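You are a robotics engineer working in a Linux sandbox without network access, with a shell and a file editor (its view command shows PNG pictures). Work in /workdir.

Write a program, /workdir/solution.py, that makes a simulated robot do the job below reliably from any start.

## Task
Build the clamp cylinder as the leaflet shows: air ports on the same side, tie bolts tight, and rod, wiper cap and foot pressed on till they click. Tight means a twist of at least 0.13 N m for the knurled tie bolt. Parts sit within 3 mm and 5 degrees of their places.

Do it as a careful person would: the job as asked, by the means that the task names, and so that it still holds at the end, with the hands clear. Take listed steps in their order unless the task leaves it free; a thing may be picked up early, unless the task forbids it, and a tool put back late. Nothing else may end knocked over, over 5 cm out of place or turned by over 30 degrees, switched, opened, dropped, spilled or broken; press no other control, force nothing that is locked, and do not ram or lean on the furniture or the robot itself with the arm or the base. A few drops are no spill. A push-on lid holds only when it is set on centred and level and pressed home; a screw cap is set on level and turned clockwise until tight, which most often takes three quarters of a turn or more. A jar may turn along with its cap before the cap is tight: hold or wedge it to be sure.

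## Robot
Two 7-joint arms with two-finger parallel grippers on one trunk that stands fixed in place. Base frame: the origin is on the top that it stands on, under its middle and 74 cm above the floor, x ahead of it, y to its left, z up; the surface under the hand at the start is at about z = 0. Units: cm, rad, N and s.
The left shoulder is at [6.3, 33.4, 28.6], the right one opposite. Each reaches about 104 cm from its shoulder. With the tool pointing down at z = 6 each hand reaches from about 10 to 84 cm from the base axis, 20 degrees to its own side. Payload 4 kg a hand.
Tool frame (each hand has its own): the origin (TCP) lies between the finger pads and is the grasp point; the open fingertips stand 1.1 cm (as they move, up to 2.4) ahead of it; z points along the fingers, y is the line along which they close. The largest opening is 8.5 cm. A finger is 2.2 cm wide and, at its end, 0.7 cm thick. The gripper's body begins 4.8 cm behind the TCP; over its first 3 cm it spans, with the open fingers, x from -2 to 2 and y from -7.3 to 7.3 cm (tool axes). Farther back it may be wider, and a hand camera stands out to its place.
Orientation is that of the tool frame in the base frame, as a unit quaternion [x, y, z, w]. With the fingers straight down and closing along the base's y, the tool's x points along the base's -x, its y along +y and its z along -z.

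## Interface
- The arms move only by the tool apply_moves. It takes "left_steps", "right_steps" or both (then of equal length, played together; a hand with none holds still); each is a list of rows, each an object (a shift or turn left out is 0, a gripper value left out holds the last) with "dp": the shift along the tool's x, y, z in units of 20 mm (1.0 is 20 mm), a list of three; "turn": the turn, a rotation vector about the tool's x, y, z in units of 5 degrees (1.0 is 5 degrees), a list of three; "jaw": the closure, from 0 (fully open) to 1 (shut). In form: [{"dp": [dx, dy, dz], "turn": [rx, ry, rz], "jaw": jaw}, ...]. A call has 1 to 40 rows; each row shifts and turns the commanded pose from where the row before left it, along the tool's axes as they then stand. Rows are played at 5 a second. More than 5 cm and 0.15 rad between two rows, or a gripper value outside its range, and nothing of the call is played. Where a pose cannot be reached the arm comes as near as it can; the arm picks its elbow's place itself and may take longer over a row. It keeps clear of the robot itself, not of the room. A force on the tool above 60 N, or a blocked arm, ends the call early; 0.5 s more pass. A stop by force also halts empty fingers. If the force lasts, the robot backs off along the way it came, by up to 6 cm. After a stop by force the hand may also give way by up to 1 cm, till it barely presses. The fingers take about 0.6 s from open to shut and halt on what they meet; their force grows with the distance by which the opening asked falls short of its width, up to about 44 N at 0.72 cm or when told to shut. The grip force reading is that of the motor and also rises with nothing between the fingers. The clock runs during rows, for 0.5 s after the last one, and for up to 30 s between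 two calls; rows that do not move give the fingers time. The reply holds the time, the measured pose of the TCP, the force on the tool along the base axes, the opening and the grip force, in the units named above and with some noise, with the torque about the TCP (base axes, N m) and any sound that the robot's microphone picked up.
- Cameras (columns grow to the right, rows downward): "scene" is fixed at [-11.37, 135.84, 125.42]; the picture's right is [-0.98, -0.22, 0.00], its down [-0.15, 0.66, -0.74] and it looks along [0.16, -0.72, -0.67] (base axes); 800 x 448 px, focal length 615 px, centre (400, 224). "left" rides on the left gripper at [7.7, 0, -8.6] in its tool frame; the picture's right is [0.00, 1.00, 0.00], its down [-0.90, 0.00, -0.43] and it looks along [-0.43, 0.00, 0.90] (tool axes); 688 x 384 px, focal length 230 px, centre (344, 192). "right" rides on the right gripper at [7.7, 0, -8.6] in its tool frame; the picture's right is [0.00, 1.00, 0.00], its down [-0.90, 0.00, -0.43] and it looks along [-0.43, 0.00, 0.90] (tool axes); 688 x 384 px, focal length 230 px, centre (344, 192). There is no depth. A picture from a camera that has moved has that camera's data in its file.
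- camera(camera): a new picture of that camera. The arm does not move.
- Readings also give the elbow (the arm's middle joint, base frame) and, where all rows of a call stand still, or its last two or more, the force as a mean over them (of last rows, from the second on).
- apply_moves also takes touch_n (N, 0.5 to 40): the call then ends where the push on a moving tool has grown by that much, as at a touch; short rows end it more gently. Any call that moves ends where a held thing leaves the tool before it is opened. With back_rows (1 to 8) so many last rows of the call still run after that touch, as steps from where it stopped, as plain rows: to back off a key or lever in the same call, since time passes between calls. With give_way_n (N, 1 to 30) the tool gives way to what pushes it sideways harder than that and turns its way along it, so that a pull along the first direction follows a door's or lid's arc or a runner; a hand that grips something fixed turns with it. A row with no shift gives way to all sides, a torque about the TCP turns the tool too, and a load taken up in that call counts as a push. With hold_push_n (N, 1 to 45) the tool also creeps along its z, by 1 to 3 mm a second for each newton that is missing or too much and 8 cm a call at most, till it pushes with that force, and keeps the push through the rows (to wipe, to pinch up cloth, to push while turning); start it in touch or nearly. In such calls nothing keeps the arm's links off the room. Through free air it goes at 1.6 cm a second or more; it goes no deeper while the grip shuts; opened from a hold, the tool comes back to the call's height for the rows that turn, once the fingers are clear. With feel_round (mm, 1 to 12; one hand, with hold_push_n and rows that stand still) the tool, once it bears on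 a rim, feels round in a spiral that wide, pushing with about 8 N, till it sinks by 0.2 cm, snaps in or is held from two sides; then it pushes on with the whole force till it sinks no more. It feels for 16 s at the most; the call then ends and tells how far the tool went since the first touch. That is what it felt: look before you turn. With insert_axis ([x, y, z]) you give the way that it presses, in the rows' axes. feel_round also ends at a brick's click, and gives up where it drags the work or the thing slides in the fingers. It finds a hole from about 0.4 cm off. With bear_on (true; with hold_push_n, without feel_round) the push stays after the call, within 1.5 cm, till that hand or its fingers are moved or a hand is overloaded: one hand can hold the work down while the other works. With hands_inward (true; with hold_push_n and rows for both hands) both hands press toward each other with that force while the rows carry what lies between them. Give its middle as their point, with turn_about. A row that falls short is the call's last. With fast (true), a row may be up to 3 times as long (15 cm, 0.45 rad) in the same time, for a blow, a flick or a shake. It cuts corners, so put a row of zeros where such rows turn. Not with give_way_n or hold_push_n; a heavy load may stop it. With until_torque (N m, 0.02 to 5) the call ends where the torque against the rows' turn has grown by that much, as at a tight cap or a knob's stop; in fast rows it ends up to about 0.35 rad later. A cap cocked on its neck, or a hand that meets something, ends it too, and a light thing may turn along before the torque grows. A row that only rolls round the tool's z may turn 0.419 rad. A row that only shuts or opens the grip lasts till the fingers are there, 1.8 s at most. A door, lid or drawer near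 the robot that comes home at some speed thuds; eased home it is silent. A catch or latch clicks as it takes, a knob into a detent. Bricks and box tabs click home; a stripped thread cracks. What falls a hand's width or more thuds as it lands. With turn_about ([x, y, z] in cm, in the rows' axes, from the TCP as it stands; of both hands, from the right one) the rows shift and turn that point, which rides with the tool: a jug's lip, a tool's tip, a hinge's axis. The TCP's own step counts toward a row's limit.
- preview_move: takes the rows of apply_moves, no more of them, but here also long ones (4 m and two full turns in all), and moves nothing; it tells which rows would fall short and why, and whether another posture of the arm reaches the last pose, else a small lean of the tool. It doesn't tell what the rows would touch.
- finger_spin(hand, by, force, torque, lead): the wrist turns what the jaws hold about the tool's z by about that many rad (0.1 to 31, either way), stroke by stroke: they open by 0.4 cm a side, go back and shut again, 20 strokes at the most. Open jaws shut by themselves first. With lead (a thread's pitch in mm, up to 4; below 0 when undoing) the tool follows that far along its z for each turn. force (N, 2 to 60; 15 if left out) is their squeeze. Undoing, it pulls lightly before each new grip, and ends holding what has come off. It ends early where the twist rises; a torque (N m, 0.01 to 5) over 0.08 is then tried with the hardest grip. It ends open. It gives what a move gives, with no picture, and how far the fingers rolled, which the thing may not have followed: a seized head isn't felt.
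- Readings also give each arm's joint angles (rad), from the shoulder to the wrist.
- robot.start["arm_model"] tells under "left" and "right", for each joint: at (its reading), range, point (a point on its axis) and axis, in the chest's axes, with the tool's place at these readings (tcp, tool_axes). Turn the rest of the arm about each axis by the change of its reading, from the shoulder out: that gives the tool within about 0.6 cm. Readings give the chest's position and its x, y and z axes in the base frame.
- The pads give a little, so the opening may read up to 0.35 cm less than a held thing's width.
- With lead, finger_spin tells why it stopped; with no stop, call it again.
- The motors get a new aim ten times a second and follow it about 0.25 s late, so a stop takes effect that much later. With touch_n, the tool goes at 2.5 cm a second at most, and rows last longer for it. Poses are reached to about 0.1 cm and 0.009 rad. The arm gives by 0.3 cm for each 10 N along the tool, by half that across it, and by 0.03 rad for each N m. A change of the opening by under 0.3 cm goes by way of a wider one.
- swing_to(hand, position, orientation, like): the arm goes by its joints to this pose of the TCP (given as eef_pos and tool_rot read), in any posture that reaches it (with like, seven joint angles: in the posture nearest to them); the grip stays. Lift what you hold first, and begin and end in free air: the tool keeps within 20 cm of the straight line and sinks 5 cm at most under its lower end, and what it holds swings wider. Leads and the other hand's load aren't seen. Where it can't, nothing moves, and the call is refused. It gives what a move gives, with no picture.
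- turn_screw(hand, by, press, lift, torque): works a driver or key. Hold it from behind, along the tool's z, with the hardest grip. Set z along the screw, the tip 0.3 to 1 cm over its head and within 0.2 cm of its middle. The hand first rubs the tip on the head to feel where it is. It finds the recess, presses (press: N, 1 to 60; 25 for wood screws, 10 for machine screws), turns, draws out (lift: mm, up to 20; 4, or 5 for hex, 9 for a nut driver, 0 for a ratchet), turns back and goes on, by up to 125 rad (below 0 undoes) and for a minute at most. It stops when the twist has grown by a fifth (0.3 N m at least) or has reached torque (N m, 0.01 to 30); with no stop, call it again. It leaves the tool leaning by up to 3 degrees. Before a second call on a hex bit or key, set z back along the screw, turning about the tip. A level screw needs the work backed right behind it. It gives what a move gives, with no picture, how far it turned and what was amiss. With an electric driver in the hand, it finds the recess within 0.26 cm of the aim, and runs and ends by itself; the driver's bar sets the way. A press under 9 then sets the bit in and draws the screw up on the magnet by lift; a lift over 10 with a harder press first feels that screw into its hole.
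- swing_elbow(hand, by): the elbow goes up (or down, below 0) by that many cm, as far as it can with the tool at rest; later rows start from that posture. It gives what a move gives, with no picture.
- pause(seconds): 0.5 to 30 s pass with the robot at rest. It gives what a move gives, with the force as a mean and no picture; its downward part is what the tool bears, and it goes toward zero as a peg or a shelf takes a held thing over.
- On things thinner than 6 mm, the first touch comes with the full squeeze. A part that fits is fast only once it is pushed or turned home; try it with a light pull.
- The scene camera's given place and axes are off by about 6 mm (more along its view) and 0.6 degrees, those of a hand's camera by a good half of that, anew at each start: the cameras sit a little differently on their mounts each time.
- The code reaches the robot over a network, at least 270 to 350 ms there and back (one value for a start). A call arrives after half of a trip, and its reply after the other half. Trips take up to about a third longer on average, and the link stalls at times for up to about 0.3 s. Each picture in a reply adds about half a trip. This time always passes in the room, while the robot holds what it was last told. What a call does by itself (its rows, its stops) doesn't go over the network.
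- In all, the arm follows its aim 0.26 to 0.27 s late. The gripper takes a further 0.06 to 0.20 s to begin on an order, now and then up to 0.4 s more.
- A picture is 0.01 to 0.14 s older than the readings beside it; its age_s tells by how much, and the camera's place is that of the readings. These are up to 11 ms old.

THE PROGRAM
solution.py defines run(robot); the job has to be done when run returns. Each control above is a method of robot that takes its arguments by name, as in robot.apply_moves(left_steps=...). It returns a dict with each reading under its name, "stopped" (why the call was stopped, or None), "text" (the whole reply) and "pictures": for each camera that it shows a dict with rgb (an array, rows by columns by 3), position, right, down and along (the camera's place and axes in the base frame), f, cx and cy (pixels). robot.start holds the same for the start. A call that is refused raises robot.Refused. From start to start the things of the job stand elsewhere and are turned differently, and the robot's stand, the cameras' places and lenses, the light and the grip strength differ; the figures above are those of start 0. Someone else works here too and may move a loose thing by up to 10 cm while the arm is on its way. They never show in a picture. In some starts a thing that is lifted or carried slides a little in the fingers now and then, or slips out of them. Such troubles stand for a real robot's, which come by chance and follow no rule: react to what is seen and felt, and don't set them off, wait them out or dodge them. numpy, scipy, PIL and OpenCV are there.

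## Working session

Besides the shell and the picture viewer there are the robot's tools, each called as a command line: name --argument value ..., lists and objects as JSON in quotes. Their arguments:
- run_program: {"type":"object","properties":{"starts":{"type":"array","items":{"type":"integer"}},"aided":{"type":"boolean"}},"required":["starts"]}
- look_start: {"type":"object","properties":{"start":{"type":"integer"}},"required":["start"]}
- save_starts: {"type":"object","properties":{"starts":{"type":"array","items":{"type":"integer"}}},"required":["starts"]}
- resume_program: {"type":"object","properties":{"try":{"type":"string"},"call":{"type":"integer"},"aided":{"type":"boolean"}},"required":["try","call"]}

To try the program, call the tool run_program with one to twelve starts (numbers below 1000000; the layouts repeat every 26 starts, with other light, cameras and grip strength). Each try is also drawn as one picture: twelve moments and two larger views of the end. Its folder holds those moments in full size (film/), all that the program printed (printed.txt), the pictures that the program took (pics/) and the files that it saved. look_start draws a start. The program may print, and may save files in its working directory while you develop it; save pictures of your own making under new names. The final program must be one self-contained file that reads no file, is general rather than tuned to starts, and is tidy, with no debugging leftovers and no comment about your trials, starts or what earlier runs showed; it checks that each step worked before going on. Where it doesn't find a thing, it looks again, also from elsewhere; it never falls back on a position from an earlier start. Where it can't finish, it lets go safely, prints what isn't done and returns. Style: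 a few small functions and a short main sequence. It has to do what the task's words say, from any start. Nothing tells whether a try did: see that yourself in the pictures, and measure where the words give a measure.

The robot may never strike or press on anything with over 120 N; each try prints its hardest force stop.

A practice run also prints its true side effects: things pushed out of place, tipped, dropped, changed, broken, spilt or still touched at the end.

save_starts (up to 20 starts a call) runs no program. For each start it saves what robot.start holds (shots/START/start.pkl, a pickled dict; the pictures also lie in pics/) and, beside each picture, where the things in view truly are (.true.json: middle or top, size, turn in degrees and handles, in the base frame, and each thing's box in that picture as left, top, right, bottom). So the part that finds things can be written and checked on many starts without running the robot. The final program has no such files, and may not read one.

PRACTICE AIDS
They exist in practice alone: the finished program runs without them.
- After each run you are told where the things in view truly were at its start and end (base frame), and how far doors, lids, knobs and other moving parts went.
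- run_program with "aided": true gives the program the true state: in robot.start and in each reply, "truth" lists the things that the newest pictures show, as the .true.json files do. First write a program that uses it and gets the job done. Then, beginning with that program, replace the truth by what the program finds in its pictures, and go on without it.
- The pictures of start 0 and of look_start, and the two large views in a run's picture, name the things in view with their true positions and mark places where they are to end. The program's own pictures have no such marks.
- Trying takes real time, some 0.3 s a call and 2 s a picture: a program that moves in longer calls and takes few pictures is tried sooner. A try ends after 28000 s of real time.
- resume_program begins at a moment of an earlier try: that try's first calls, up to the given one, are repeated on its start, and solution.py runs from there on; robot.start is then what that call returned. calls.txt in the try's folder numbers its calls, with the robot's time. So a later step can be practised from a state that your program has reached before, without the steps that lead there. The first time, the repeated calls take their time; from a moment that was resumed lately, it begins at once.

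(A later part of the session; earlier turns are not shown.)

```bash
cd /workdir && cat src/c_view.py src/d_arm.py
```

```text
# ---------------------------------------------------------------- pictures

# Colours relative to the mat: the range of log(red/green), of log(blue/green) and of log(brightness).
COLOURS = {
    'mat': ((-.06, .07), (-.04, .04), (-1.0, .5)),
    'yellow': ((.24, .5), (-1.3, -.42), (-.5, .6)),
    'blue': ((-.55, -.1), (.4, .85), (-.5, .4)),
    'red': ((.75, 1.6), (-.1, .3), (-.9, .4)),
    'metal': ((.18, .29), (.07, .18), (.1, 1.3)),
    'black': ((.15, .28), (.06, .18), (-1.6, -.28)),
    'bronze': ((.24, .38), (-.3, -.07), (-.35, .8)),
    'glare': ((.12, .3), (-.2, .04), (.5, 1.3)),
    'olive': ((.18, .38), (-.28, -.08), (-1.6, .5)),
    'wood': ((.37, .52), (-.28, -.07), (-.4, .4)),
}
COLOUR_SLACK = np.array([.05, .05, .12], np.float32)
FINGER_ROW = 228
CELL = .4
GRID = np.stack(np.meshgrid(np.arange(-14, 72, CELL), np.arange(-90, 90, CELL), indexing='ij'), -1)


class View:
    """A picture from a hand camera, with the pose of the hand."""

    def __init__(self, arm, picture):
        self.arm, self.pos, self.rot = arm, arm.pos, arm.rot
        self.focal, self.centre = picture['f'], np.array([picture['cx'], picture['cy']]) - .5
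        self.rgb = rgb = np.asarray(picture['rgb'], np.float32)
        green = (rgb[..., 1] > 1.1 * rgb[..., 0]) & (rgb[..., 1] > 1.05 * rgb[..., 2]) & (rgb[..., 1] > 40)
        log = np.log(rgb + 8) - np.log(np.median(rgb[green] if green.any() else rgb[0], 0) + 8)
        self.tint = np.dstack([log[..., 0] - log[..., 1], log[..., 2] - log[..., 1], log.mean(2)])
        self.masks = {}

    @property
    def eye(self):
        return self.pos + self.rot.apply(self.arm.mount[3:])

    def project(self, points, mount=None):
        mount = self.arm.mount if mount is None else mount
        axes = (self.rot * Rot.from_rotvec(mount[:3])).as_matrix()
        local = (points - self.pos - self.rot.apply(mount[3:])) @ axes
        return local[..., :2] / np.maximum(local[..., 2:], .1) * self.focal + self.centre

    def mask(self, colours):
        """How well each pixel has one of the named colours, from 0 to 1."""
        for name in set(colours.split()) - set(self.masks):
            low, high = np.array(COLOURS[name], np.float32).T
            excess = (self.tint - np.clip(self.tint, low, high)) / COLOUR_SLACK
            self.masks[name] = np.exp(-.5 * (excess ** 2).sum(2))
        return np.max([self.masks[name] for name in colours.split()], 0)

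    def plan(self, colours, z):
        """The colour mask as seen from above at height z, on the grid of the bench."""
        pixels = self.project(np.dstack([GRID, np.full(GRID.shape[:2], z)]))
        return sample(self.mask(colours)[:FINGER_ROW], pixels)


def cells_near(point, radius):
    return np.linalg.norm(GRID - point[:2], axis=2) < radius


def sample(image, pixels):
    return cv2.remap(image, np.clip(pixels, -9, 9999).astype(np.float32), None, cv2.INTER_LINEAR)


def likeness(view, marks):
    """For each place on the bench, how well the picture shows these rings of colour round it."""
    steps = np.arange(-16, 17) * CELL
    radius = np.hypot(steps, steps[:, None])
    score = 1.0
    for colours, z, inner, outer, share in marks:
        ring = ((radius >= inner) & (radius <= outer)).astype(np.float32)
        score = score * np.clip(cv2.filter2D(view.plan(colours, z), -1, ring / ring.sum(), borderType=0) / share, 0, 1.1)
    return score


def peaks(score, least):
    """The local maxima of a score over the bench, as (score, place), best first."""
    score = ndimage.gaussian_filter(score, 1)
    cells = np.argwhere((score == ndimage.maximum_filter(score, 7)) & (score > least))
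    return sorted(((score[i, j], GRID[i, j]) for i, j in cells), key=lambda peak: -peak[0])


# ---------------------------------------------------------------- edge fitting
# An outline is an array (n, 2, 3): points on edges, each with a second point a little farther along its edge.

def circle(radius, z, centre=(0, 0)):
    count = int(np.clip(radius * 24, 14, 48))
    turn = np.linspace(0, 2 * np.pi, count, endpoint=False)[:, None] + [0, .01]
    return np.stack([centre[0] + radius * np.cos(turn), centre[1] + radius * np.sin(turn), 0 * turn + z], -1)


def rectangle(half_x, half_y, z):
    run = np.linspace(-.85, .85, 14)[:, None] + [0, .001]
    one = np.ones_like(run)
    sides = [(one, run), (-one, run), (run, one), (run, -one)]
    return np.vstack([np.stack([x * half_x, y * half_y, one * z], -1) for x, y in sides])


def corner_circles(radius, z, half_x, half_y):
    return np.vstack([circle(radius, z, (x, y)) for x in (-half_x, half_x) for y in (-half_y, half_y)])


def unhidden(outline, tubes, eye):
    """The part of an outline that is not hidden from the eye by tubes (inner, outer, bottom, top)."""
    ray = eye - outline[:, 0]
    ray /= np.linalg.norm(ray, axis=1, keepdims=True)
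    path = outline[:, :1] + ray[:, None] * np.geomspace(.1, 16, 60)[:, None]
    r, z = np.hypot(path[..., 0], path[..., 1]), path[..., 2]
    hidden = np.any([(r >= inner) & (r < outer) & (z > bottom) & (z < top) for inner, outer, bottom, top in tubes], (0, 2))
    return outline[~hidden]


def normals(pixels):
    along = pixels[..., 1, :] - pixels[..., 0, :]
    return along[..., ::-1] * [-1, 1] / np.linalg.norm(along, axis=-1, keepdims=True)


def contrast(view, points, across):
    """The step in colour across an edge at these pixels, from 0 to 1."""
    step = sample(view.rgb, points + .7 * across) - sample(view.rgb, points - .7 * across)
    step = np.linalg.norm(step, axis=-1)
    inside = (points > 1).all(-1) & (points < np.array(view.rgb.shape[1::-1]) - 2).all(-1)
    return inside * step / (step + 35)


def match(view, outlines):
    """For each of several outlines (m, n, 2, 3), how well it lies on the edges of the picture."""
    pixels = view.project(outlines)
    return contrast(view, pixels[:, :, 0], normals(pixels)).mean(1)


def snap(view, pixels, reach):
    """For each point of a projected outline, the best edge near it: its place, normal and weight."""
    across, steps = normals(pixels), np.arange(-reach, reach + .01, .2)
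    strength = contrast(view, pixels[:, :1] + across[:, None] * steps[:, None], across[:, None])
    strength = ndimage.gaussian_filter1d(strength, 1.5, mode='nearest')
    best = (strength * (1 - .25 * (steps / reach) ** 2)).argmax(1)
    weight = strength[np.arange(len(best)), best] * (best > 0) * (best < len(steps) - 1)
    return pixels[:, 0] + across * steps[best, None], across, weight


def fit_edges(views, draw, guess, spread, reaches=(2.5, 1.6, 1.6)):
    """The parameters, about spread from the guess, for which the outlines that draw projects lie on edges."""
    offset = np.zeros(len(guess))
    for reach in reaches:
        edges = [snap(view, pixels, reach) for view, pixels in zip(views, draw(guess + offset * spread))]
        place, across, weight = (np.concatenate(column) for column in zip(*edges))

        def misfit(trial):
            return ((np.vstack(draw(guess + trial * spread))[:, 0] - place) * across).sum(1)

        start = misfit(offset)
        slope = np.stack([(misfit(offset + step) - start) * 100 for step in np.eye(len(guess)) / 100], 1)
        change, scale = 0 * offset, reach
        for _ in range(8):
            trust = slope.T * weight ** 2 / (1 + ((start + slope @ change) / scale) ** 2)
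            change = -np.linalg.solve(trust @ slope + .5 * np.eye(len(guess)), trust @ start + .5 * offset)
            scale = max(scale / 2, reach / 5)
        offset += change
    return guess + offset * spread


def placed(outline, rot, pos):
    return outline @ rot.as_matrix().T + pos


def seek(view, outline, span, step=.08):
    """The level shift, up to span, that best puts an outline on the edges of the picture."""
    steps = np.arange(-span, span + .001, step)
    shifts = np.stack(np.meshgrid(steps, steps, [0]), -1).reshape(-1, 3)
    return shifts[match(view, outline + shifts[:, None, None]).argmax()]


# ---------------------------------------------------------------- finding parts

FIXTURE_OUTLINE = np.vstack([rectangle(3.5, 3.5, 2.6), rectangle(6, 6.6, .7), corner_circles(.565, .92, 5.1, 5.7)])
CAP_OUTLINE = np.vstack([rectangle(3.5, 3.5, 2.2), corner_circles(.42, 2.2, HOLE_PITCH, HOLE_PITCH)])


def agreed(views, marks):
    """The likeness on which the best two views agree, unless another view shows mat in place of the first ring."""
    scores = np.sort([likeness(view, marks) for view in views], 0)
    denial = np.max([likeness(view, [('mat', *marks[0][1:4], 1)]) for view in views], 0)
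    return np.sqrt(scores[-1] * scores[-2]) * np.clip(2.4 - 3.5 * denial, 0, 1)


def square_pose(view, outline, pos, span):
    """The place and turn, near pos, at which an outline with corners best lies on the picture's edges."""
    poses = [(pos + seek(view, placed(outline, about('z', yaw), pos), span, span / 5), yaw) for yaw in range(0, 180, 3)]
    return poses[match(view, np.array([placed(outline, about('z', yaw), pos) for pos, yaw in poses])).argmax()]


def port_side(views, pos, yaw):
    """Of the four sides of an end cap, the one with the air port: a brass nipple with a blue collar."""
    def shows(colours, radius, side):
        points = pos + 1.6 * UP + radius * heading(side) + np.linspace(-.3, .3, 5)[:, None] * heading(side + 90)
        return sum(sample(view.mask(colours), view.project(points[None])).mean() for view in views)

    return max(yaw + np.arange(0, 360, 90), key=lambda side: shows('blue', 4.85, side) * (shows('yellow', 4.2, side) + .2))


def outline_of(part, eye):
    """The edges of a part that can be seen from the eye, about its own bottom."""
    if part.kind is FRONT_CAP:
        return placed(CAP_OUTLINE, about('z', part.port), 0)
    edges = [circle(radius, z) for inner, outer, bottom, top in part.kind.tubes
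             for radius, z in ((outer, top), (outer, bottom), (inner, top)) if radius and z + part.pos[2] > part.kind.sunk]
    return unhidden(np.vstack(edges), part.kind.tubes, eye - part.pos)


def refine(view, part, span):
    """Moves a part's place, by up to span, to where the picture shows its edges."""
    outline = outline_of(part, view.eye)
    start = part.pos + seek(view, outline + part.pos, span)

    def shape(x):
        return placed(outline, about('z', x[2]), [x[0], x[1], start[2]])

    spread = np.array([.2, .2, 3 if part.kind is FRONT_CAP else .01])
    x = fit_edges([view], lambda x: [view.project(shape(x))], np.r_[start[:2], 0], spread)
    part.pos, part.port = at_height(x, start[2]), part.port + x[2]


def pin_down(view, part):
    """Works out the exact place of a part that is roughly known, and for the front cap its turn."""
    if part.kind is FRONT_CAP:
        part.pos, yaw = square_pose(view, CAP_OUTLINE, part.pos, .6)
        part.port = port_side([view], part.pos, yaw)
    refine(view, part, .64)


def locate(view, part, room, span):
    """Finds a part in a picture, in the given cells within span of where it was, and tells whether it is there."""
    sightings = peaks(likeness(view, part.kind.marks_at_rest) * (room & cells_near(part.pos, span + 1)), .45)
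    sightings = [(apart(place, part.pos) / 20 - score, *place) for score, place in sightings if apart(place, part.pos) < span]
    if sightings:
        part.pos = at_height(min(sightings)[1:], part.kind.rest)
        pin_down(view, part)
    return bool(sightings)


def height_error(view, part, low, high):
    """How much higher a part's top is than thought, between low and high; 0 unless the picture clearly shows it."""
    outline, shifts = outline_of(part, view.eye), np.arange(low, high, .05)
    top = outline[outline[:, 0, 2] > outline[:, 0, 2].max() - .01] + part.pos
    scores = match(view, top + shifts[:, None, None, None] * UP)
    return shifts[scores.argmax()] if scores.max() > 1.2 * scores[np.abs(shifts) < .22].max() else 0


def calibrate(views, centre, yaw):
    """Fits the fixture's place and turn, and with them the cameras' places on the hands."""
    arms = list({view.arm: None for view in views})

    def draw(x):
        outline = placed(FIXTURE_OUTLINE, about('z', x[2]), at_height(x, 0))
        return [view.project(outline, x[3:].reshape(-1, 6)[arms.index(view.arm)]) for view in views]

    guess = np.r_[centre[:2], yaw, np.ravel([arm.mount for arm in arms])]
    spread = np.array([1, 1, 3] + [.01, .01, .01, .4, .4, .6] * len(arms))
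    x = fit_edges(views, draw, guess, spread, (8, 6, 5, 4, 3, 2, 1.6, 1.6))
    for arm, mount in zip(arms, x[3:].reshape(-1, 6)):
        arm.mount = mount
    return at_height(x, 0), x[2]


# ---------------------------------------------------------------- the arms

GAPS = (0, 1.26, 2.52, 3.82, 5.13, 6.87, 8.52)
JAWS = (1, .85, .7, .55, .4, .2, 0)
FINGER_LENGTHS = (2.4, 2.44, 2.39, 2.27, 2.07, 1.68, 1.08)
FINGER_WIDTH = 2.2
UPPER_ARM, FOREARM, WRIST_LENGTH = 42.2, 31.4, 31
NEAR_REACH, FAR_REACH = 25.2, 71
WRIST_RANGE = 150
ROW_LENGTH, ROW_TURN = 4.5, 8


def jaw(gap):
    return float(np.interp(gap, GAPS, JAWS))


def finger_length(gap):
    """How far the fingertips stand ahead of the TCP."""
    return np.interp(gap, GAPS, FINGER_LENGTHS)


def pointing(yaw, tilt=0):
    """The tool pointing down with its camera looking toward yaw; tilt leans it to the camera's side."""
    return Rot.from_euler('ZY', [yaw, 180 - tilt], degrees=True)


def hand_spheres(gap):
    """The hand as spheres in the tool frame: x, y, z, radius."""
    tip = finger_length(gap)
    finger = ((.1, tip - 1.1, 1.1), (.6, tip - 3, 1.4), (1.2, -3, 1.9), (1.1, -6, 2.2))
    fingers = [(0, side * (gap / 2 + y), z, radius) for side in (-1, 1) for y, z, radius in finger]
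    return np.array(fingers + [(0, 0, -9.3, 4.3), (0, 0, -15, 4.5), (0, 0, -21, 4.7), (7.7, 0, -8.6, 3)])


def line(start, end, length=ROW_LENGTH, angle=ROW_TURN):
    """The poses from one pose to another, in steps of at most this length and angle."""
    shift, turn = end[0] - start[0], (start[1].inv() * end[1]).as_rotvec()
    count = int(np.ceil(max(np.linalg.norm(shift) / length, np.degrees(np.linalg.norm(turn)) / angle, 1)))
    return [(start[0] + shift * k, start[1] * Rot.from_rotvec(turn * k)) for k in np.arange(1, count + 1) / count]


class Arm:
    """One arm. While it carries a part, hold is the place of that part's bottom in the tool frame."""

    def __init__(self, robot, side, readings):
        self.robot, self.side, self.readings = robot, side, readings
        self.outward = 1 if side == 'left' else -1
        self.shoulder = np.array([6.3, 33.4 * self.outward, 28.6])
        self.aim, self.part, self.hold, self.clicked = self.rot, None, None, False
        picture, to_tool = robot.start['pictures'][side], self.rot.inv()
        axes = Rot.from_matrix(np.transpose([picture[axis] for axis in ('right', 'down', 'along')]))
        self.mount = np.r_[(to_tool * axes).as_rotvec(), to_tool.apply(picture['position'] - self.pos)]

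    pos = property(lambda self: np.array(self.readings[self.side + '_eef_pos'], float))
    rot = property(lambda self: Rot.from_quat(self.readings[self.side + '_tool_rot']))
    gap = property(lambda self: self.readings[self.side + '_finger_gap'])
    joints = property(lambda self: np.degrees(self.readings[self.side + '_joint angles']))
    yaw = property(lambda self: bearing(self.rot.apply([0, 1, 0])) - 90)
    tilt = property(lambda self: np.degrees(np.arcsin(-self.rot.apply([1, 0, 0])[2])))
    bottom = property(lambda self: self.pos + self.rot.apply(self.hold))

    def winding(self, pos, yaw):
        """How far the wrist is turned from the middle of its range in this pose."""
        return wrap(yaw - bearing(pos - self.shoulder) - 180)

    def wrist(self, pos, rot):
        """Where the wrist is in this pose, from the shoulder."""
        return pos - rot.apply([0, 0, WRIST_LENGTH]) - self.shoulder

    def reaches(self, pos, rot):
        return NEAR_REACH <= np.linalg.norm(self.wrist(pos, rot)) <= FAR_REACH

    def arc(self, pos, yaw, tilt):
        """Level poses round the shoulder from the present pose to this one, within the range of the wrist."""
        wound = -self.outward * (self.joints[4] + self.joints[6])
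        wound += wrap(self.winding(self.pos, self.yaw) - wound)
        start = np.array([apart(self.pos, self.shoulder), bearing(self.pos - self.shoulder), wound, self.tilt])
        end = np.array([apart(pos, self.shoulder), bearing(pos - self.shoulder), self.winding(pos, yaw), tilt])
        out, swing, wind, lean = end - start
        length = np.hypot(out, np.radians(swing) * max(start[0], end[0]))
        count = int(max(length / ROW_LENGTH, np.hypot(swing + wind, lean) / ROW_TURN)) + 2
        return [(at_height(self.shoulder + radius * heading(azimuth), 0), pointing(azimuth + 180 + wound, leaning))
                for radius, azimuth, wound, leaning in np.linspace(start, end, count)]

    def rows(self, poses):
        return [{'dp': (rot.inv().apply(next_pos - pos) / 2).tolist(),
                 'turn': ((rot.inv() * next_rot).as_rotvec(degrees=True) / 5).tolist()}
                for (pos, rot), (next_pos, next_rot) in zip([(self.pos, self.rot)] + poses, poses)]

    def can_follow(self, poses):
        rows = self.rows(poses[::-(len(poses) // 40 + 1)][::-1])
        try:
            return 'fall short' not in self.robot.preview_move(**{self.side + '_steps': rows})['text']
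        except self.robot.Refused:
            return False

    def play(self, rows, **limits):
        """Plays rows, and tells whether they ran to their end without meeting the given limit."""
        for first in range(0, len(rows), 40):
            reply = self.robot.apply_moves(**{self.side + '_steps': rows[first:first + 40]}, **limits)
            self.readings.update(reply)
            self.clicked |= 'snap' in str(reply.get('heard'))
            if self.part and (self.gap < self.part.kind.width - .8 or 'left the tool' in str(reply['stopped'])):
                part = self.part
                part.pos = at_height(self.bottom, part.kind.rest)
                with suppress(Setback):
                    self.let_go()
                raise Setback(f'the {part.kind.name} slipped out of the fingers')
            if reply['stopped'] and not limits:
                raise Setback(reply['stopped'])
            if reply['stopped']:
                return False
        return True

    def move(self, pos, step=ROW_LENGTH, gap=None, **limits):
        rows = self.rows(line((self.pos, self.rot), (pos, self.aim), step))
        if gap is not None:
            rows[0]['jaw'] = jaw(gap)
        return self.play(rows, **limits)

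    def raise_elbow(self):
        """Brings a wandering elbow back over the line to the wrist, where the upper arm then leans forward."""
        wrist = self.wrist(self.pos, self.rot)
        length = np.linalg.norm(wrist)
        bend = np.arccos(min((UPPER_ARM ** 2 + length ** 2 - FOREARM ** 2) / (2 * UPPER_ARM * length), 1))
        if abs(self.joints[2]) > 20 and np.degrees(np.arcsin(wrist[2] / length) + bend) < 85:
            with suppress(self.robot.Refused):
                self.readings.update(self.robot.swing_elbow(hand=self.side, by=30))

    def unwind(self):
        """Takes a plain posture high over the bench: elbow up and wrist in the middle of its range."""
        azimuth = np.clip(bearing(self.pos - self.shoulder), -50, 50)
        pos = at_height(self.shoulder + np.clip(apart(self.pos, self.shoulder), 40, 50) * heading(azimuth), 36)
        self.aim = self.rot
        self.move(at_height(self.pos, max(self.pos[2], 36)))
        with suppress(self.robot.Refused):
            self.readings.update(self.robot.swing_to(
                hand=self.side, position=pos.tolist(), orientation=pointing(azimuth + 180).as_quat().tolist(),
                like=[-self.outward * float(np.radians(azimuth)), .3, 0, 1.4, 0, 1.4, 0]))
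        self.aim = self.rot

    def settle(self, pos, tolerance=.08):
        """Takes out the small error that a move has left."""
        for _ in range(3):
            if np.abs(pos - self.pos).max() > 1:
                raise Setback('the hand did not get where it should')
            if np.abs(pos - self.pos).max() > tolerance:
                self.move(pos)

    def lower(self, point, step, touch):
        """Brings the held part over the point, then down to it or till it touches; gives the height reached."""
        end = point - self.aim.apply(self.hold), self.aim
        over = at_height(end[0], self.pos[2]), self.aim
        if apart(over[0], self.pos) > 1.5:
            raise Setback('the hand is not over its goal')
        self.play(self.rows([over, over] + line(over, end, step)), touch_n=touch)
        return self.bottom[2]

    def set_gap(self, gap):
        self.play([{'jaw': jaw(gap)}])

    def let_go(self):
        part, self.part = self.part, None
        self.set_gap(part.kind.width + 1.1)

    def look(self):
        return View(self, self.robot.camera(camera=self.side)['pictures'][self.side])
```

```bash
cd /workdir && cat src/e_bench.py
```

```text
# ---------------------------------------------------------------- the bench

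LOOKOUTS = ((48, 31, 0), (48, 12, 0), (34, 12, 12), (27, 12, 25), (37, 31, 20))
LOOKOUT_HEIGHT = 33
ROBOT_POSTS = ((6.3, 33.4, 5, 99), (6.3, -33.4, 5, 99), (0, 0, 5.5, 11), (0, 0, 3, 99))
SIDE_ROOM, HEAD_ROOM = 2.0, 1.5
LIKELY, SURE = .45, .8


def spread_out(cells, radius):
    return ndimage.distance_transform_edt(~cells) * CELL <= radius


def broad(cells, radius):
    """The patches of cells that are broad enough to hold a disc."""
    return spread_out(~spread_out(~cells, radius), radius)


def largest(cells):
    labels = ndimage.label(cells)[0]
    return cells & (labels == np.bincount(labels[cells], minlength=1).argmax())


def convex(cells):
    hull = cv2.convexHull(np.argwhere(cells)[:, ::-1].astype(np.int32)) if cells.any() else np.zeros((1, 2), np.int32)
    return cv2.fillConvexPoly(np.zeros(cells.shape, np.uint8), hull, 1) > 0


def cell_posts(cells, top):
    every = np.s_[::4, ::4]
    return np.dstack([GRID, np.full(cells.shape, 2 * CELL), np.broadcast_to(top, cells.shape)])[every][cells[every]]


def level_room(centres, posts):
    return np.linalg.norm(centres[:, None, :2] - posts[:, :2], axis=2) - posts[:, 2]


def crowding(posts, gap, pos, rot):
    """How badly the hand in this pose comes near to things; 0 where it has room."""
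    spheres = hand_spheres(gap)
    centres = pos + rot.apply(spheres[:, :3])
    posts = posts[level_room(centres[-1:], posts)[0] < 25]
    room = np.hypot(level_room(centres, posts).clip(0), (centres[:, 2:] - posts[:, 3]).clip(0)) - spheres[:, 3:]
    return ((SIDE_ROOM - room).clip(0) ** 2).sum()


class Bench:
    """What is known of the bench: the fixture, the loose and the fitted parts, and whatever else stands there."""

    def __init__(self, robot):
        readings = dict(robot.start)
        self.arms = [Arm(robot, side, readings) for side in ('left', 'right')]
        self.loose, self.fitted, self.doubted = [], [], []
        self.centre = self.port = self.bare = self.open_mat = self.rack_middle = None
        self.clutter = self.rack = np.zeros((0, 4))
        self.edges = {1: 0, -1: 0}

    def posts(self, but=None):
        parts = [post for part in self.loose + self.fitted if part is not but for post in part.posts]
        fixture = [(*self.centre[:2], 8.5, 1), (*self.centre[:2], 5, 3)] if self.centre is not None else []
        return np.vstack([self.clutter, self.rack, *parts, *fixture])

    def missing(self):
        kinds = [part.kind for part in self.loose + self.fitted]
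        return [kind for kind, count in KIT.items() if kinds.count(kind) < count]

    def room_for(self, kind, but=None):
        """The cells in which a part of this kind may stand."""
        taken = [cells_near(part.pos, part.kind.radius + 1) for part in self.loose if part is not but]
        return (self.open_mat if kind.racked is None else self.rack_middle) & ~np.any(taken, 0)

    def doubt(self, part, reason):
        """Forgets a part, so that it is looked for again."""
        self.loose.remove(part)
        self.doubted.append(part)
        return Setback(f'the {part.kind.name} {reason}')

    # ---- moving about

    def route(self, arm, pos, yaw, tilt=0):
        """The poses that take the hand over everything to pos, or to as near above it as there is room."""
        spheres, posts = hand_spheres(arm.gap), self.posts(but=arm.part)
        if arm.part:
            spheres = np.vstack([spheres, (*arm.hold - [0, 0, arm.part.kind.radius], arm.part.kind.radius)])
        arc, needs, floors = arm.arc(pos, yaw, tilt), [], []
        tallest = max([RACK_TOP] + [part.kind.height for part in self.loose if part.kind.racked is None])
        for place, rot in arc:
            centres = place + rot.apply(spheres[:, :3])
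            lows = centres[:, 2] - spheres[:, 3] - HEAD_ROOM
            near = level_room(centres, posts) < spheres[:, 3:] + SIDE_ROOM
            needs.append(((near * posts[:, 3]).max(1, initial=0) - lows).max())
            floors.append(tallest - lows.min())
        end = max(pos[2], needs[-1])
        heights = np.maximum(ndimage.maximum_filter1d(needs, 3), floors if apart(arm.pos, pos) > 3 else 0)
        heights[[0, -1]] = np.maximum(heights[[0, -1]], [arm.pos[2], end])
        heights = np.minimum(np.maximum.accumulate(heights), np.maximum.accumulate(heights[::-1])[::-1])
        corners = [(arm.pos, arm.rot)]
        for (place, rot), z, need in zip(arc, heights, needs):
            options = sorted(np.arange(need, 60, .5), key=lambda option: abs(option - z))
            z = next((option for option in [z] + options if arm.reaches(at_height(place, option), rot)), z)
            corners.append((at_height(place, z), rot))
        corners.append((at_height(pos, end), arc[-1][1]))
        return [pose for start, stop in zip(corners, corners[1:]) for pose in line(start, stop)]

    def travel(self, arm, pos, yaw, tilt=0):
        for _ in range(2):
            if not arm.can_follow(self.route(arm, pos, yaw, tilt)):
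                arm.unwind()
            poses = self.route(arm, pos, yaw, tilt)
            arm.aim = pointing(yaw, tilt)
            arm.play(arm.rows(poses + poses[-1:]))
            if np.linalg.norm(arm.pos - poses[-1][0]) < .8 and (arm.aim.inv() * arm.rot).magnitude() < .05:
                return arm.raise_elbow()
        raise Setback(f'the {arm.side} hand could not get where it should')

    def park(self, arm):
        """Takes a hand out of the way, as far to its own side as there is bench."""
        spots = [at_height(arm.shoulder + 37 * heading(arm.outward * azimuth), 30) for azimuth in (55, 40, 25, 10, 0)]
        spot = next((spot for spot in spots if abs(spot[1]) + 16 < self.edges[arm.outward]), spots[-1])
        if np.linalg.norm(arm.pos - spot) > 5:
            self.travel(arm, spot, bearing(spot - arm.shoulder) + 180)

    def make_way(self, arm):
        self.park(self.arms[arm is self.arms[0]])

    # ---- looking round

    def look_from(self, arm, lookouts):
        views = []
        for lookout in lookouts:
            if arm.can_follow(self.route(arm, *lookout)):
                self.travel(arm, *lookout)
                views.append(arm.look())
        return views

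    def look_over(self):
        """Pictures of the whole bench from above."""
        views = []
        lookouts = {arm: [(np.array([x, y * arm.outward, LOOKOUT_HEIGHT]), 180, tilt) for x, y, tilt in LOOKOUTS]
                    for arm in self.arms}
        for arm in sorted(self.arms, key=lambda arm: arm.pos[1] * arm.outward):
            arm.unwind()
            self.travel(arm, *lookouts[arm][0])
        for arm in self.arms:
            views += self.look_from(arm, lookouts[arm])
        return views

    def look_round_bases(self):
        """Pictures of what the robot itself hides from above."""
        views = []
        for arm in self.arms:
            self.make_way(arm)
            for azimuth in arm.outward * np.array([-55, 35, 60, 90]):
                if abs((arm.shoulder + 40 * heading(azimuth))[1]) + 10 < self.edges[arm.outward]:
                    views += self.look_from(arm, [(at_height(arm.shoulder + 28 * heading(azimuth), 28), azimuth + 180, 22)])
        return views

    def look_at_rack(self):
        """Pictures from over the two halves of the rack."""
        spots = [at_height(half.mean(0), 32) for half in np.array_split(self.rack[self.rack[:, 1].argsort()], 2) if len(half)]
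        arm = min(self.arms, key=lambda arm: sum(apart(spot, arm.shoulder) for spot in spots))
        self.make_way(arm)
        return self.look_from(arm, [(spot, bearing(spot - arm.shoulder) + 180) for spot in spots])

    def look_at_fixture(self):
        """Close pictures of the fixture, by each hand from three sides."""
        views = []
        for arm in self.arms[::-1]:
            self.make_way(arm)
            yaws = bearing(self.centre - arm.shoulder) + 180 + np.array([-80, 0, 80])
            views += self.look_from(arm, [(self.centre + side * heading(yaw + 90) + z * UP, yaw)
                                          for yaw, side, z in zip(yaws, (-3, 0, 3), (10, 17, 10))])
        return views

    def map_out(self, views):
        """Works out from the pictures where there is open mat, and where the rack and other things stand."""
        fixture = cells_near(self.centre, 8.5)
        self.bare = ndimage.binary_opening(np.max([view.plan('mat', 0) for view in views], 0) > .4, iterations=2)
        clutter = broad(~self.bare & ~fixture, 5.5)
        rows = np.arange(len(GRID))[:, None]
        depth = (rows - np.maximum.accumulate(rows * ~clutter)) * CELL
        rack = convex(largest(spread_out((agreed(views, [('wood', RACK_TOP, 0, .8, .7)]) > .6) & ~clutter, .8)))
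        across = GRID[0, largest(self.bare).sum(0) * CELL > 12, 1]
        self.edges = {1: across.max(initial=0), -1: -across.min(initial=0)}
        self.clutter, self.rack = cell_posts(clutter, np.minimum(2 + 2.5 * depth, 27)), cell_posts(rack, RACK_TOP)
        bases = [cells_near(post, post[2] + 2) for post in ROBOT_POSTS]
        margin = spread_out(clutter | ~convex(largest(self.bare)), 1.6)
        self.open_mat = ~np.any([margin, rack, fixture, *bases], 0)
        self.rack_middle = ~spread_out(~rack, 1.3)

    def take_stock(self, views, least=LIKELY):
        """Works out from the pictures where the loose parts stand, from sightings with at least this score."""
        self.map_out(views)
        self.loose, sightings = [], []
        for kind in self.missing():
            for score, place in peaks(agreed(views, kind.marks_at_rest) * self.room_for(kind), .3):
                doubts = sum(part.kind is kind and apart(part.pos, place) < 3 for part in self.doubted)
                sightings.append((score / (1 + doubts), place, kind))
        for score, place, kind in sorted(sightings, key=lambda sighting: -sighting[0]):
            clear = all(apart(place, part.pos) > kind.radius + part.kind.radius for part in self.loose)
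            if score > least and clear and kind in self.missing():
                self.loose.append(Part(kind, at_height(place, kind.rest)))

    def find_fixture(self, views):
        sightings = peaks(agreed(views, FIXTURE_MARKS), .5)
        if not sightings:
            raise Setback('the fixture was not found')
        self.centre = at_height(sightings[0][1], 0)
        self.take_stock(views)
        close = self.look_at_fixture()
        self.centre, yaw = calibrate(close + views, *square_pose(close[1], FIXTURE_OUTLINE, self.centre, 1.2))
        self.port = port_side(close, self.centre, yaw)

    def survey(self):
        """Finds the fixture, if it is not known yet, and all parts that are still to be fitted."""
        views = self.look_over()
        if self.port is None:
            self.find_fixture(views)
        self.take_stock(views, SURE)
        if any(kind.racked is not None for kind in self.missing()):
            views += self.look_at_rack()
        if any(kind.racked is None for kind in self.missing()):
            views += self.look_round_bases()
        self.take_stock(views)
```

```bash
cd /workdir && cat src/f_steps.py src/g_main.py
```

```text
# ---------------------------------------------------------------- handling parts

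@dataclass(frozen=True)
class Step:
    """One step of the leaflet. Heights are those of the part's bottom over the bench."""
    kind: Kind
    gates: tuple            # where it has to enter something on its way down
    seat: float
    release: float = None   # where the hand has to let it slide, as the rod would meet the palm
    click: bool = False     # whether it has to be pressed home till it clicks
    corner: float = None    # direction of a bolt's hole, from the air port


ROD_TOP, ROD_SHOULDER = 20.7, 19.3
STROKE = 96
OPEN_ROOM = 1.6
TIGHT = .16


def axis_of(bench, step):
    return bench.centre + (0 if step.corner is None else HOLE_PITCH * np.sqrt(2) * heading(bench.port + step.corner))


def grip_pose(part, yaw, tilt):
    """Where the TCP stands to grip a part; leaning fingers take it with their lower corners."""
    point, side = part.pos + part.kind.tips * UP, 0
    if tilt:
        point, side = at_height(part.pos - .3 * heading(yaw), max(part.kind.tips - .3, .1)), FINGER_WIDTH / 2
    return point - pointing(yaw, tilt).apply([side, 0, finger_length(part.kind.width)])


def awkwardness(arm, posts, gap, pos, yaw, tilt=0, sweep=0):
    """The cost of a pose of the hand, which may then turn by sweep either way; infinite where it can't be had."""
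    winding = abs(arm.winding(pos, yaw)) + sweep
    if winding > WRIST_RANGE or not arm.reaches(pos, pointing(yaw, tilt)):
        return np.inf
    out, across = apart(pos, arm.shoulder), apart(pos, arm.shoulder * [1, -1, 1])
    strain = (winding / WRIST_RANGE) ** 2 + out / 30 + 2 * max(out - 60, 0) + max(20 - across, 0)
    return crowding(posts, gap, pos, pointing(yaw, tilt)) + strain


def fitting_yaw(bench, arm, step, turn=None):
    """The best yaw for the hand that fits a part, and its cost. turn is the hand's yaw less the part's port."""
    kind, axis = step.kind, axis_of(bench, step)
    yaws, sweep = np.arange(0, 360, 90 if any(part.kind is BOLT for part in bench.fitted) else 15), 0
    if step.corner is not None:
        yaws, sweep = step.corner + np.array([0, 180]), STROKE / 2
    elif kind is FRONT_CAP:
        yaws = np.array([turn])
    lift, posts = kind.tips + finger_length(kind.width), np.vstack([bench.posts(but=arm.part), ROBOT_POSTS])
    posts = posts[np.linalg.norm(posts[:, :2] - bench.centre[:2], axis=1) > 4.5]
    if not arm.reaches(at_height(axis, max(step.gates[0], ROD_TOP * (sweep > 0)) + HEAD_ROOM + lift), pointing(0)):
        return 0, np.inf
    pos = at_height(axis, (step.release or step.seat) + lift)
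    costs = {yaw: awkwardness(arm, posts, kind.width + 1.1, pos, yaw, 0, sweep) + abs(wrap(yaw - arm.yaw)) / 400
             for yaw in bench.port + yaws}
    return min(costs.items(), key=lambda item: item[1])


def grips(bench, part, step):
    """The ways to grip a part for a step, best first, as (arm, yaw, tilt)."""
    posts, costs = np.vstack([bench.posts(but=part), ROBOT_POSTS]), {}
    for arm in bench.arms:
        fitting = None if part.kind is FRONT_CAP else fitting_yaw(bench, arm, step)[1]
        for yaw in range(0, 360, 10):
            upright = fitting or fitting_yaw(bench, arm, step, yaw - part.port)[1]
            for tilt in (0, 10, 18, 25, 31, 37) if part.kind.racked is None else (0,):
                cost = awkwardness(arm, posts, part.kind.width + OPEN_ROOM, grip_pose(part, yaw, tilt), yaw, tilt)
                cost += (8 + tilt / 5 if tilt else upright) + min(abs(wrap(yaw - arm.yaw)), 10) / 30
                costs[arm, yaw, tilt] = cost + min(apart(arm.pos, part.pos), 20) / 40
    return sorted((grip for grip in costs if costs[grip] < np.inf), key=costs.get)


def hover_pose(part, yaw, tilt):
    back = part.kind.height - part.kind.tips + part.kind.radius + 3
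    return grip_pose(part, yaw, tilt) - pointing(yaw, tilt).apply([0, 0, back])


def choose_grip(bench, part, step):
    """The best grip that the robot can get to."""
    refused = []
    for arm, yaw, tilt in grips(bench, part, step):
        if len(refused) > 24 or any(arm is other and abs(tilt - leaning) + abs(wrap(yaw - turn)) / 5 < 6
                                    for other, turn, leaning in refused):
            continue
        bench.make_way(arm)
        poses = bench.route(arm, hover_pose(part, yaw, tilt), yaw, tilt)
        if arm.can_follow(poses + line(poses[-1], (grip_pose(part, yaw, tilt), pointing(yaw, tilt)))):
            return arm, yaw, tilt
        refused.append((arm, yaw, tilt))
    for arm in bench.arms:
        bench.make_way(arm)
        arm.unwind()
    raise bench.doubt(part, 'is out of reach')


def approach(bench, part, step):
    """Brings a hand over the part, following it if it is not where it was; gives the arm, its yaw and its tilt."""
    room = bench.room_for(part.kind, but=part)
    for _ in range(5):
        arm, yaw, tilt = grip = choose_grip(bench, part, step)
        expected = part.pos
        bench.travel(arm, hover_pose(part, yaw, tilt), yaw, tilt)
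        if locate(arm.look(), part, room, 2.5):
            if apart(part.pos, expected) < 1.2 and (part.kind is not FRONT_CAP or grip in grips(bench, part, step)[:6]):
                return grip
            continue
        bench.travel(arm, at_height(part.pos, part.top + 24), yaw, tilt)
        if not locate(arm.look(), part, room, 14):
            break
    raise bench.doubt(part, 'is not where it was seen')


def pick_up(bench, part, step):
    """Grips a part and lifts it; gives the arm that holds it."""
    arm, yaw, tilt = approach(bench, part, step)
    kind, hover, pos = part.kind, arm.pos, grip_pose(part, yaw, tilt)
    if arm.move(pos + .15 * UP, .5, gap=kind.width + OPEN_ROOM, touch_n=6):
        arm.settle(pos)
        arm.set_gap(0)
    if abs(arm.gap - kind.width) > .45:
        arm.set_gap(kind.width + OPEN_ROOM)
        arm.move(hover)
        raise bench.doubt(part, 'was missed by the fingers')
    arm.part, arm.hold = part, arm.rot.inv().apply(part.pos - arm.pos) * [1, 0, 1]
    part.port -= arm.yaw
    arm.move(hover if tilt else arm.pos + 6 * UP, 2)
    return arm


def put_down(bench, arm):
    """Sets the held part down on a free spot of the bench that is easy to reach."""
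    part, tilt = arm.part, round(arm.tilt)
    posts = np.vstack([bench.posts(but=part), ROBOT_POSTS])
    covered = np.vstack([posts, cell_posts(~bench.bare, 0)])

    def cost(spot, yaw):
        room = min(level_room(spot[None], covered).min() - part.kind.radius, 7)
        pos = spot - pointing(yaw, tilt).apply(arm.hold)
        return awkwardness(arm, posts, part.kind.width + 1.1, pos, yaw, tilt) + (7 - room) ** 2 + apart(spot, part.pos) / 30

    spot, yaw = min(((at_height(arm.shoulder + radius * heading(azimuth), 0), azimuth + 180 + turn)
                     for radius in range(29, 48, 3) for azimuth in range(-70, 71, 5) for turn in (-40, 0, 40)),
                    key=lambda option: cost(*option))
    bench.travel(arm, spot + 2 * UP - pointing(yaw, tilt).apply(arm.hold), yaw, tilt)
    arm.lower(spot - .5 * UP, .25, 4)
    part.pos, part.port = spot, part.port + arm.yaw
    arm.let_go()
    arm.move(arm.pos - arm.aim.apply([0, 0, 6]))


def put_back(bench, arm):
    """Sticks the held part back into its hole in the rack."""
    home = arm.part.pos
    yaw = bearing(home - arm.shoulder) + 180
    yaw = min(yaw + np.arange(-90, 91, 15), key=lambda yaw: awkwardness(
        arm, bench.posts(but=arm.part), arm.gap + 1.1, home - pointing(yaw).apply(arm.hold), yaw))
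    bench.travel(arm, at_height(home, RACK_TOP + HEAD_ROOM) - pointing(yaw).apply(arm.hold), yaw)
    arm.lower(feel_in(arm, home, RACK_TOP, .8, .5) - .3 * UP, .3, 5)
    arm.let_go()


def take(bench, step):
    """Takes up a part for a step in an upright grip; gives the arm that holds it."""
    if all(part.kind is not step.kind for part in bench.loose):
        bench.survey()
    parts = [part for part in bench.loose if part.kind is step.kind]
    if not parts:
        raise Setback(f'the {step.kind.name} was not found')
    part = min(parts, key=lambda part: apart(part.pos, bench.centre))
    for _ in range(3):
        arm = pick_up(bench, part, step)
        if abs(arm.tilt) < 3:
            return arm
        put_down(bench, arm)
    raise Setback(f'no upright grip on the {step.kind.name}')


def feel_in(arm, axis, z, depth, span):
    """Lowers the held part through a gate at height z by light touches, shifting it till it goes in."""
    steps = np.arange(-span, span + .001, .02)
    shifts = np.stack(np.meshgrid(steps, steps, [0]), -1).reshape(-1, 3)
    chance = 1 / (1 + (shifts ** 2).sum(1) / .1 ** 2)
    if arm.bottom[2] > z + .7:
        arm.lower(at_height(axis, z + .4), .5, 5)
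    for _ in range(24):
        aim = axis + shifts[chance.argmax()]
        if arm.lower(at_height(aim, z - depth - .2), .15, 3.5) < z - depth + .15:
            return aim
        for tried in aim, arm.bottom:
            chance *= 1 - .6 * np.exp(-np.linalg.norm((axis + shifts - tried)[:, :2], axis=1) ** 2 / (2 * .07 ** 2))
        arm.move(arm.pos + .35 * UP)
    raise Setback(f'the {arm.part.kind.name} would not go in')


def insert(bench, arm, step):
    """Carries the held part to the fixture, lowers it through its gates to its seat and lets go."""
    part, axis = arm.part, axis_of(bench, step)
    yaw = fitting_yaw(bench, arm, step, -part.port)[0]
    bench.travel(arm, at_height(axis, step.gates[0] + HEAD_ROOM) - pointing(yaw).apply(arm.hold), yaw)
    arm.hold[2] -= height_error(arm.look(), Part(part.kind, arm.bottom, part.port + arm.yaw), -1.4, .3)
    end, aim = step.release or step.seat, axis
    for gate in step.gates:
        aim = feel_in(arm, axis, gate, min(.5, gate - end), .3)
    if arm.lower(at_height(aim, end - (0 if step.release else .3)), .3, 5) > end + .3:
        feel_in(arm, aim, arm.bottom[2], arm.bottom[2] - end - .15, .15)
    if step.corner is not None:
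        start_thread(bench, arm, step)
    part.pos, part.port = at_height(axis, step.seat), bench.port
    bench.loose.remove(part)
    bench.fitted.append(part)
    arm.let_go()


def press(arm, part, force):
    """Presses on the top of a fitted part with the fingertips."""
    inner, outer = part.kind.tubes[-1][:2]
    gap = max(inner + outer - .7, 1.9) if inner else 0
    top = at_height(part.pos, part.top + finger_length(gap))
    arm.move(at_height(top, max(arm.pos[2], top[2] + 1.6)))
    arm.set_gap(gap)
    arm.move(at_height(top, max(top[2] - 1.5, (ROD_TOP - 4.3) * (part.top > 7.5))), .2, touch_n=force)
    arm.move(arm.pos + 1.2 * UP)


def press_home(arm, part):
    for force in (18, 28, 38):
        press(arm, part, force)
        if arm.clicked:
            return
    raise Setback(f'the {part.kind.name} did not click')


def look_at_work(bench, arm):
    arm.move(at_height(arm.pos, max(part.top for part in bench.fitted) + 6))
    return arm.look()


def check_seat(bench, arm, step):
    """Looks whether the part that was let go lies on its seat, and helps it down if it does not."""
    part = bench.fitted[-1]
    for _ in range(3):
        if not height_error(look_at_work(bench, arm), part, -.2, (step.release or step.seat) - step.seat + 1.5):
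            return
        press(arm, part, 10)
    raise Setback(f'the {part.kind.name} does not lie on its seat')


def square_cap(bench, arm):
    """Turns the front cap till its port and its holes stand over those of the rear cap."""
    cap = bench.fitted[-1]
    for _ in range(4):
        seen = Part(FRONT_CAP, cap.pos)
        pin_down(look_at_work(bench, arm), seen)
        error = wrap(bench.port - seen.port)
        if abs(error) < 1.2:
            return
        if arm.move(grip_pose(cap, arm.yaw, 0), .5, gap=FRONT_CAP.width + 1.1, touch_n=6):
            arm.set_gap(0)
            arm.aim = pointing(arm.yaw + np.clip(error, -45, 45))
            arm.move(arm.pos)
            arm.set_gap(FRONT_CAP.width + 1.1)
    raise Setback('the air ports are not in line')


# ---------------------------------------------------------------- the tie bolts

def strokes(bench, arm, step, count):
    """Runs a bolt down with the fingers, stroke by stroke."""
    pos = at_height(axis_of(bench, step), 16.4 + finger_length(BOLT.width))
    turn = [{'turn': [0, 0, STROKE / 20]}] * 4
    back = [{'turn': [0, 0, -STROKE / 20]}] * 4
    for _ in range(count // 3):
        arm.move(pos, gap=2.5)
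        arm.play(([{'jaw': jaw(BOLT.width - .4)}] + turn + [{'jaw': jaw(2.5)}] + back) * 3)


def start_thread(bench, arm, step):
    """Gives the held bolt its first turns, and tries with a light pull whether the thread has taken."""
    arm.set_gap(2.5)
    arm.aim = pointing(round((arm.yaw - bench.port) / 45) * 45 + bench.port + STROKE / 2)
    strokes(bench, arm, step, 9)
    arm.set_gap(0)
    if arm.move(arm.pos + UP, .15, touch_n=5):
        raise Setback('a tie bolt has not taken')


def twist(arm, pos, yaw, angle, torque):
    """One stroke with the hardest grip; tells whether the twist has reached the torque."""
    arm.aim = pointing(yaw + angle / 2)
    arm.move(pos)
    arm.set_gap(0)
    reached = not arm.play([{'turn': [0, 0, 1]}] * round(angle / 5), until_torque=torque)
    arm.set_gap(2.5)
    arm.aim = pointing(arm.yaw)
    return reached


def tighten(bench, step):
    """Turns a bolt till the twist is enough; gives the arm, the place and the yaw of the grip."""
    arm = min(bench.arms, key=lambda arm: fitting_yaw(bench, arm, step)[1] + min(apart(arm.pos, bench.centre), 20) / 10)
    yaw, pos = fitting_yaw(bench, arm, step)[0], at_height(axis_of(bench, step), 16.3 + finger_length(BOLT.width))
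    bench.make_way(arm)
    arm.set_gap(2.8)
    bench.travel(arm, pos + 2 * UP, yaw)
    if not arm.move(pos, .5, touch_n=6):
        raise Setback('the fingers met something at a tie bolt')
    if not any(twist(arm, pos, yaw, STROKE, TIGHT) for _ in range(10)):
        raise Setback('a tie bolt does not get tight')
    return arm, pos, yaw


def tighten_hard(bench, step):
    """Tightens a bolt, and adds a margin as far as the fingers can."""
    twist(*tighten(bench, step), 40, 1.5 * TIGHT)


# ---------------------------------------------------------------- the job

INSIDE = (Step(BUFFER, (3.0,), 2.6),
          Step(PISTON, (3.6,), 2.0),
          Step(SEAL, (6.8,), 4.4),
          Step(GUIDE_RING, (6.8,), 5.2),
          Step(PLATE, (6.8,), 6.0),
          Step(ROD, (6.8,), 5.5, click=True),
          Step(BUFFER, (ROD_TOP, ROD_SHOULDER), 7.3, release=14.3),
          Step(BARREL, (ROD_TOP, 6.8), 2.6, release=5.9),
          Step(FRONT_CAP, (ROD_TOP, ROD_SHOULDER, 12.6), 12.2),
          Step(BUSH, (ROD_TOP, ROD_SHOULDER, 16.1), 13.7))
BOLTS = tuple(Step(BOLT, (14.4, 2.6), 2.4, corner=corner) for corner in (225, 315, 45, 135))
OUTSIDE = (Step(WIPER, (ROD_TOP, ROD_SHOULDER, 16.9), 15.4, release=16.0, click=True),
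           Step(BOOT, (ROD_TOP, ROD_SHOULDER), 17.3),
           Step(FOOT, (ROD_TOP,), 19.5, click=True))


def recover(bench):
    """Frees the hands after a setback: what they hold goes back into the rack or on the bench."""
    for arm in bench.arms:
        arm.aim = arm.rot
        with suppress(Setback):
            if arm.part and arm.part.kind.racked is not None:
                put_back(bench, arm)
        with suppress(Setback):
            put_down(bench, arm) if arm.part else arm.set_gap(arm.gap + 1)


def persist(bench, action, *arguments):
    """Tries an action again after a setback."""
    for tries_left in range(5, -1, -1):
        try:
            return action(bench, *arguments)
        except Setback as setback:
            print(setback)
            recover(bench)
            if not tries_left or any(arm.part for arm in bench.arms):
                raise


def place(bench, step):
    arm = take(bench, step)
    arm.clicked = False
    insert(bench, arm, step)
    return arm


def fit(bench, step):
    """One step of the leaflet, with its check."""
    arm = persist(bench, place, step)
    if step.click:
        press_home(arm, bench.fitted[-1])
    elif step.kind is BOLT:
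        strokes(bench, arm, step, 12)
    elif step.kind is FRONT_CAP:
        square_cap(bench, arm)
    else:
        check_seat(bench, arm, step)


def run(robot):
    bench = Bench(robot)
    try:
        persist(bench, Bench.survey)
        for step in INSIDE + BOLTS:
            fit(bench, step)
        for action in (tighten, tighten, tighten_hard):
            for step in BOLTS[::2] + BOLTS[1::2]:
                persist(bench, action, step)
        for step in OUTSIDE:
            fit(bench, step)
        print('done')
    except Setback as setback:
        print('not done:', setback)
    for arm in bench.arms:
        with suppress(Setback):
            bench.park(arm)
```

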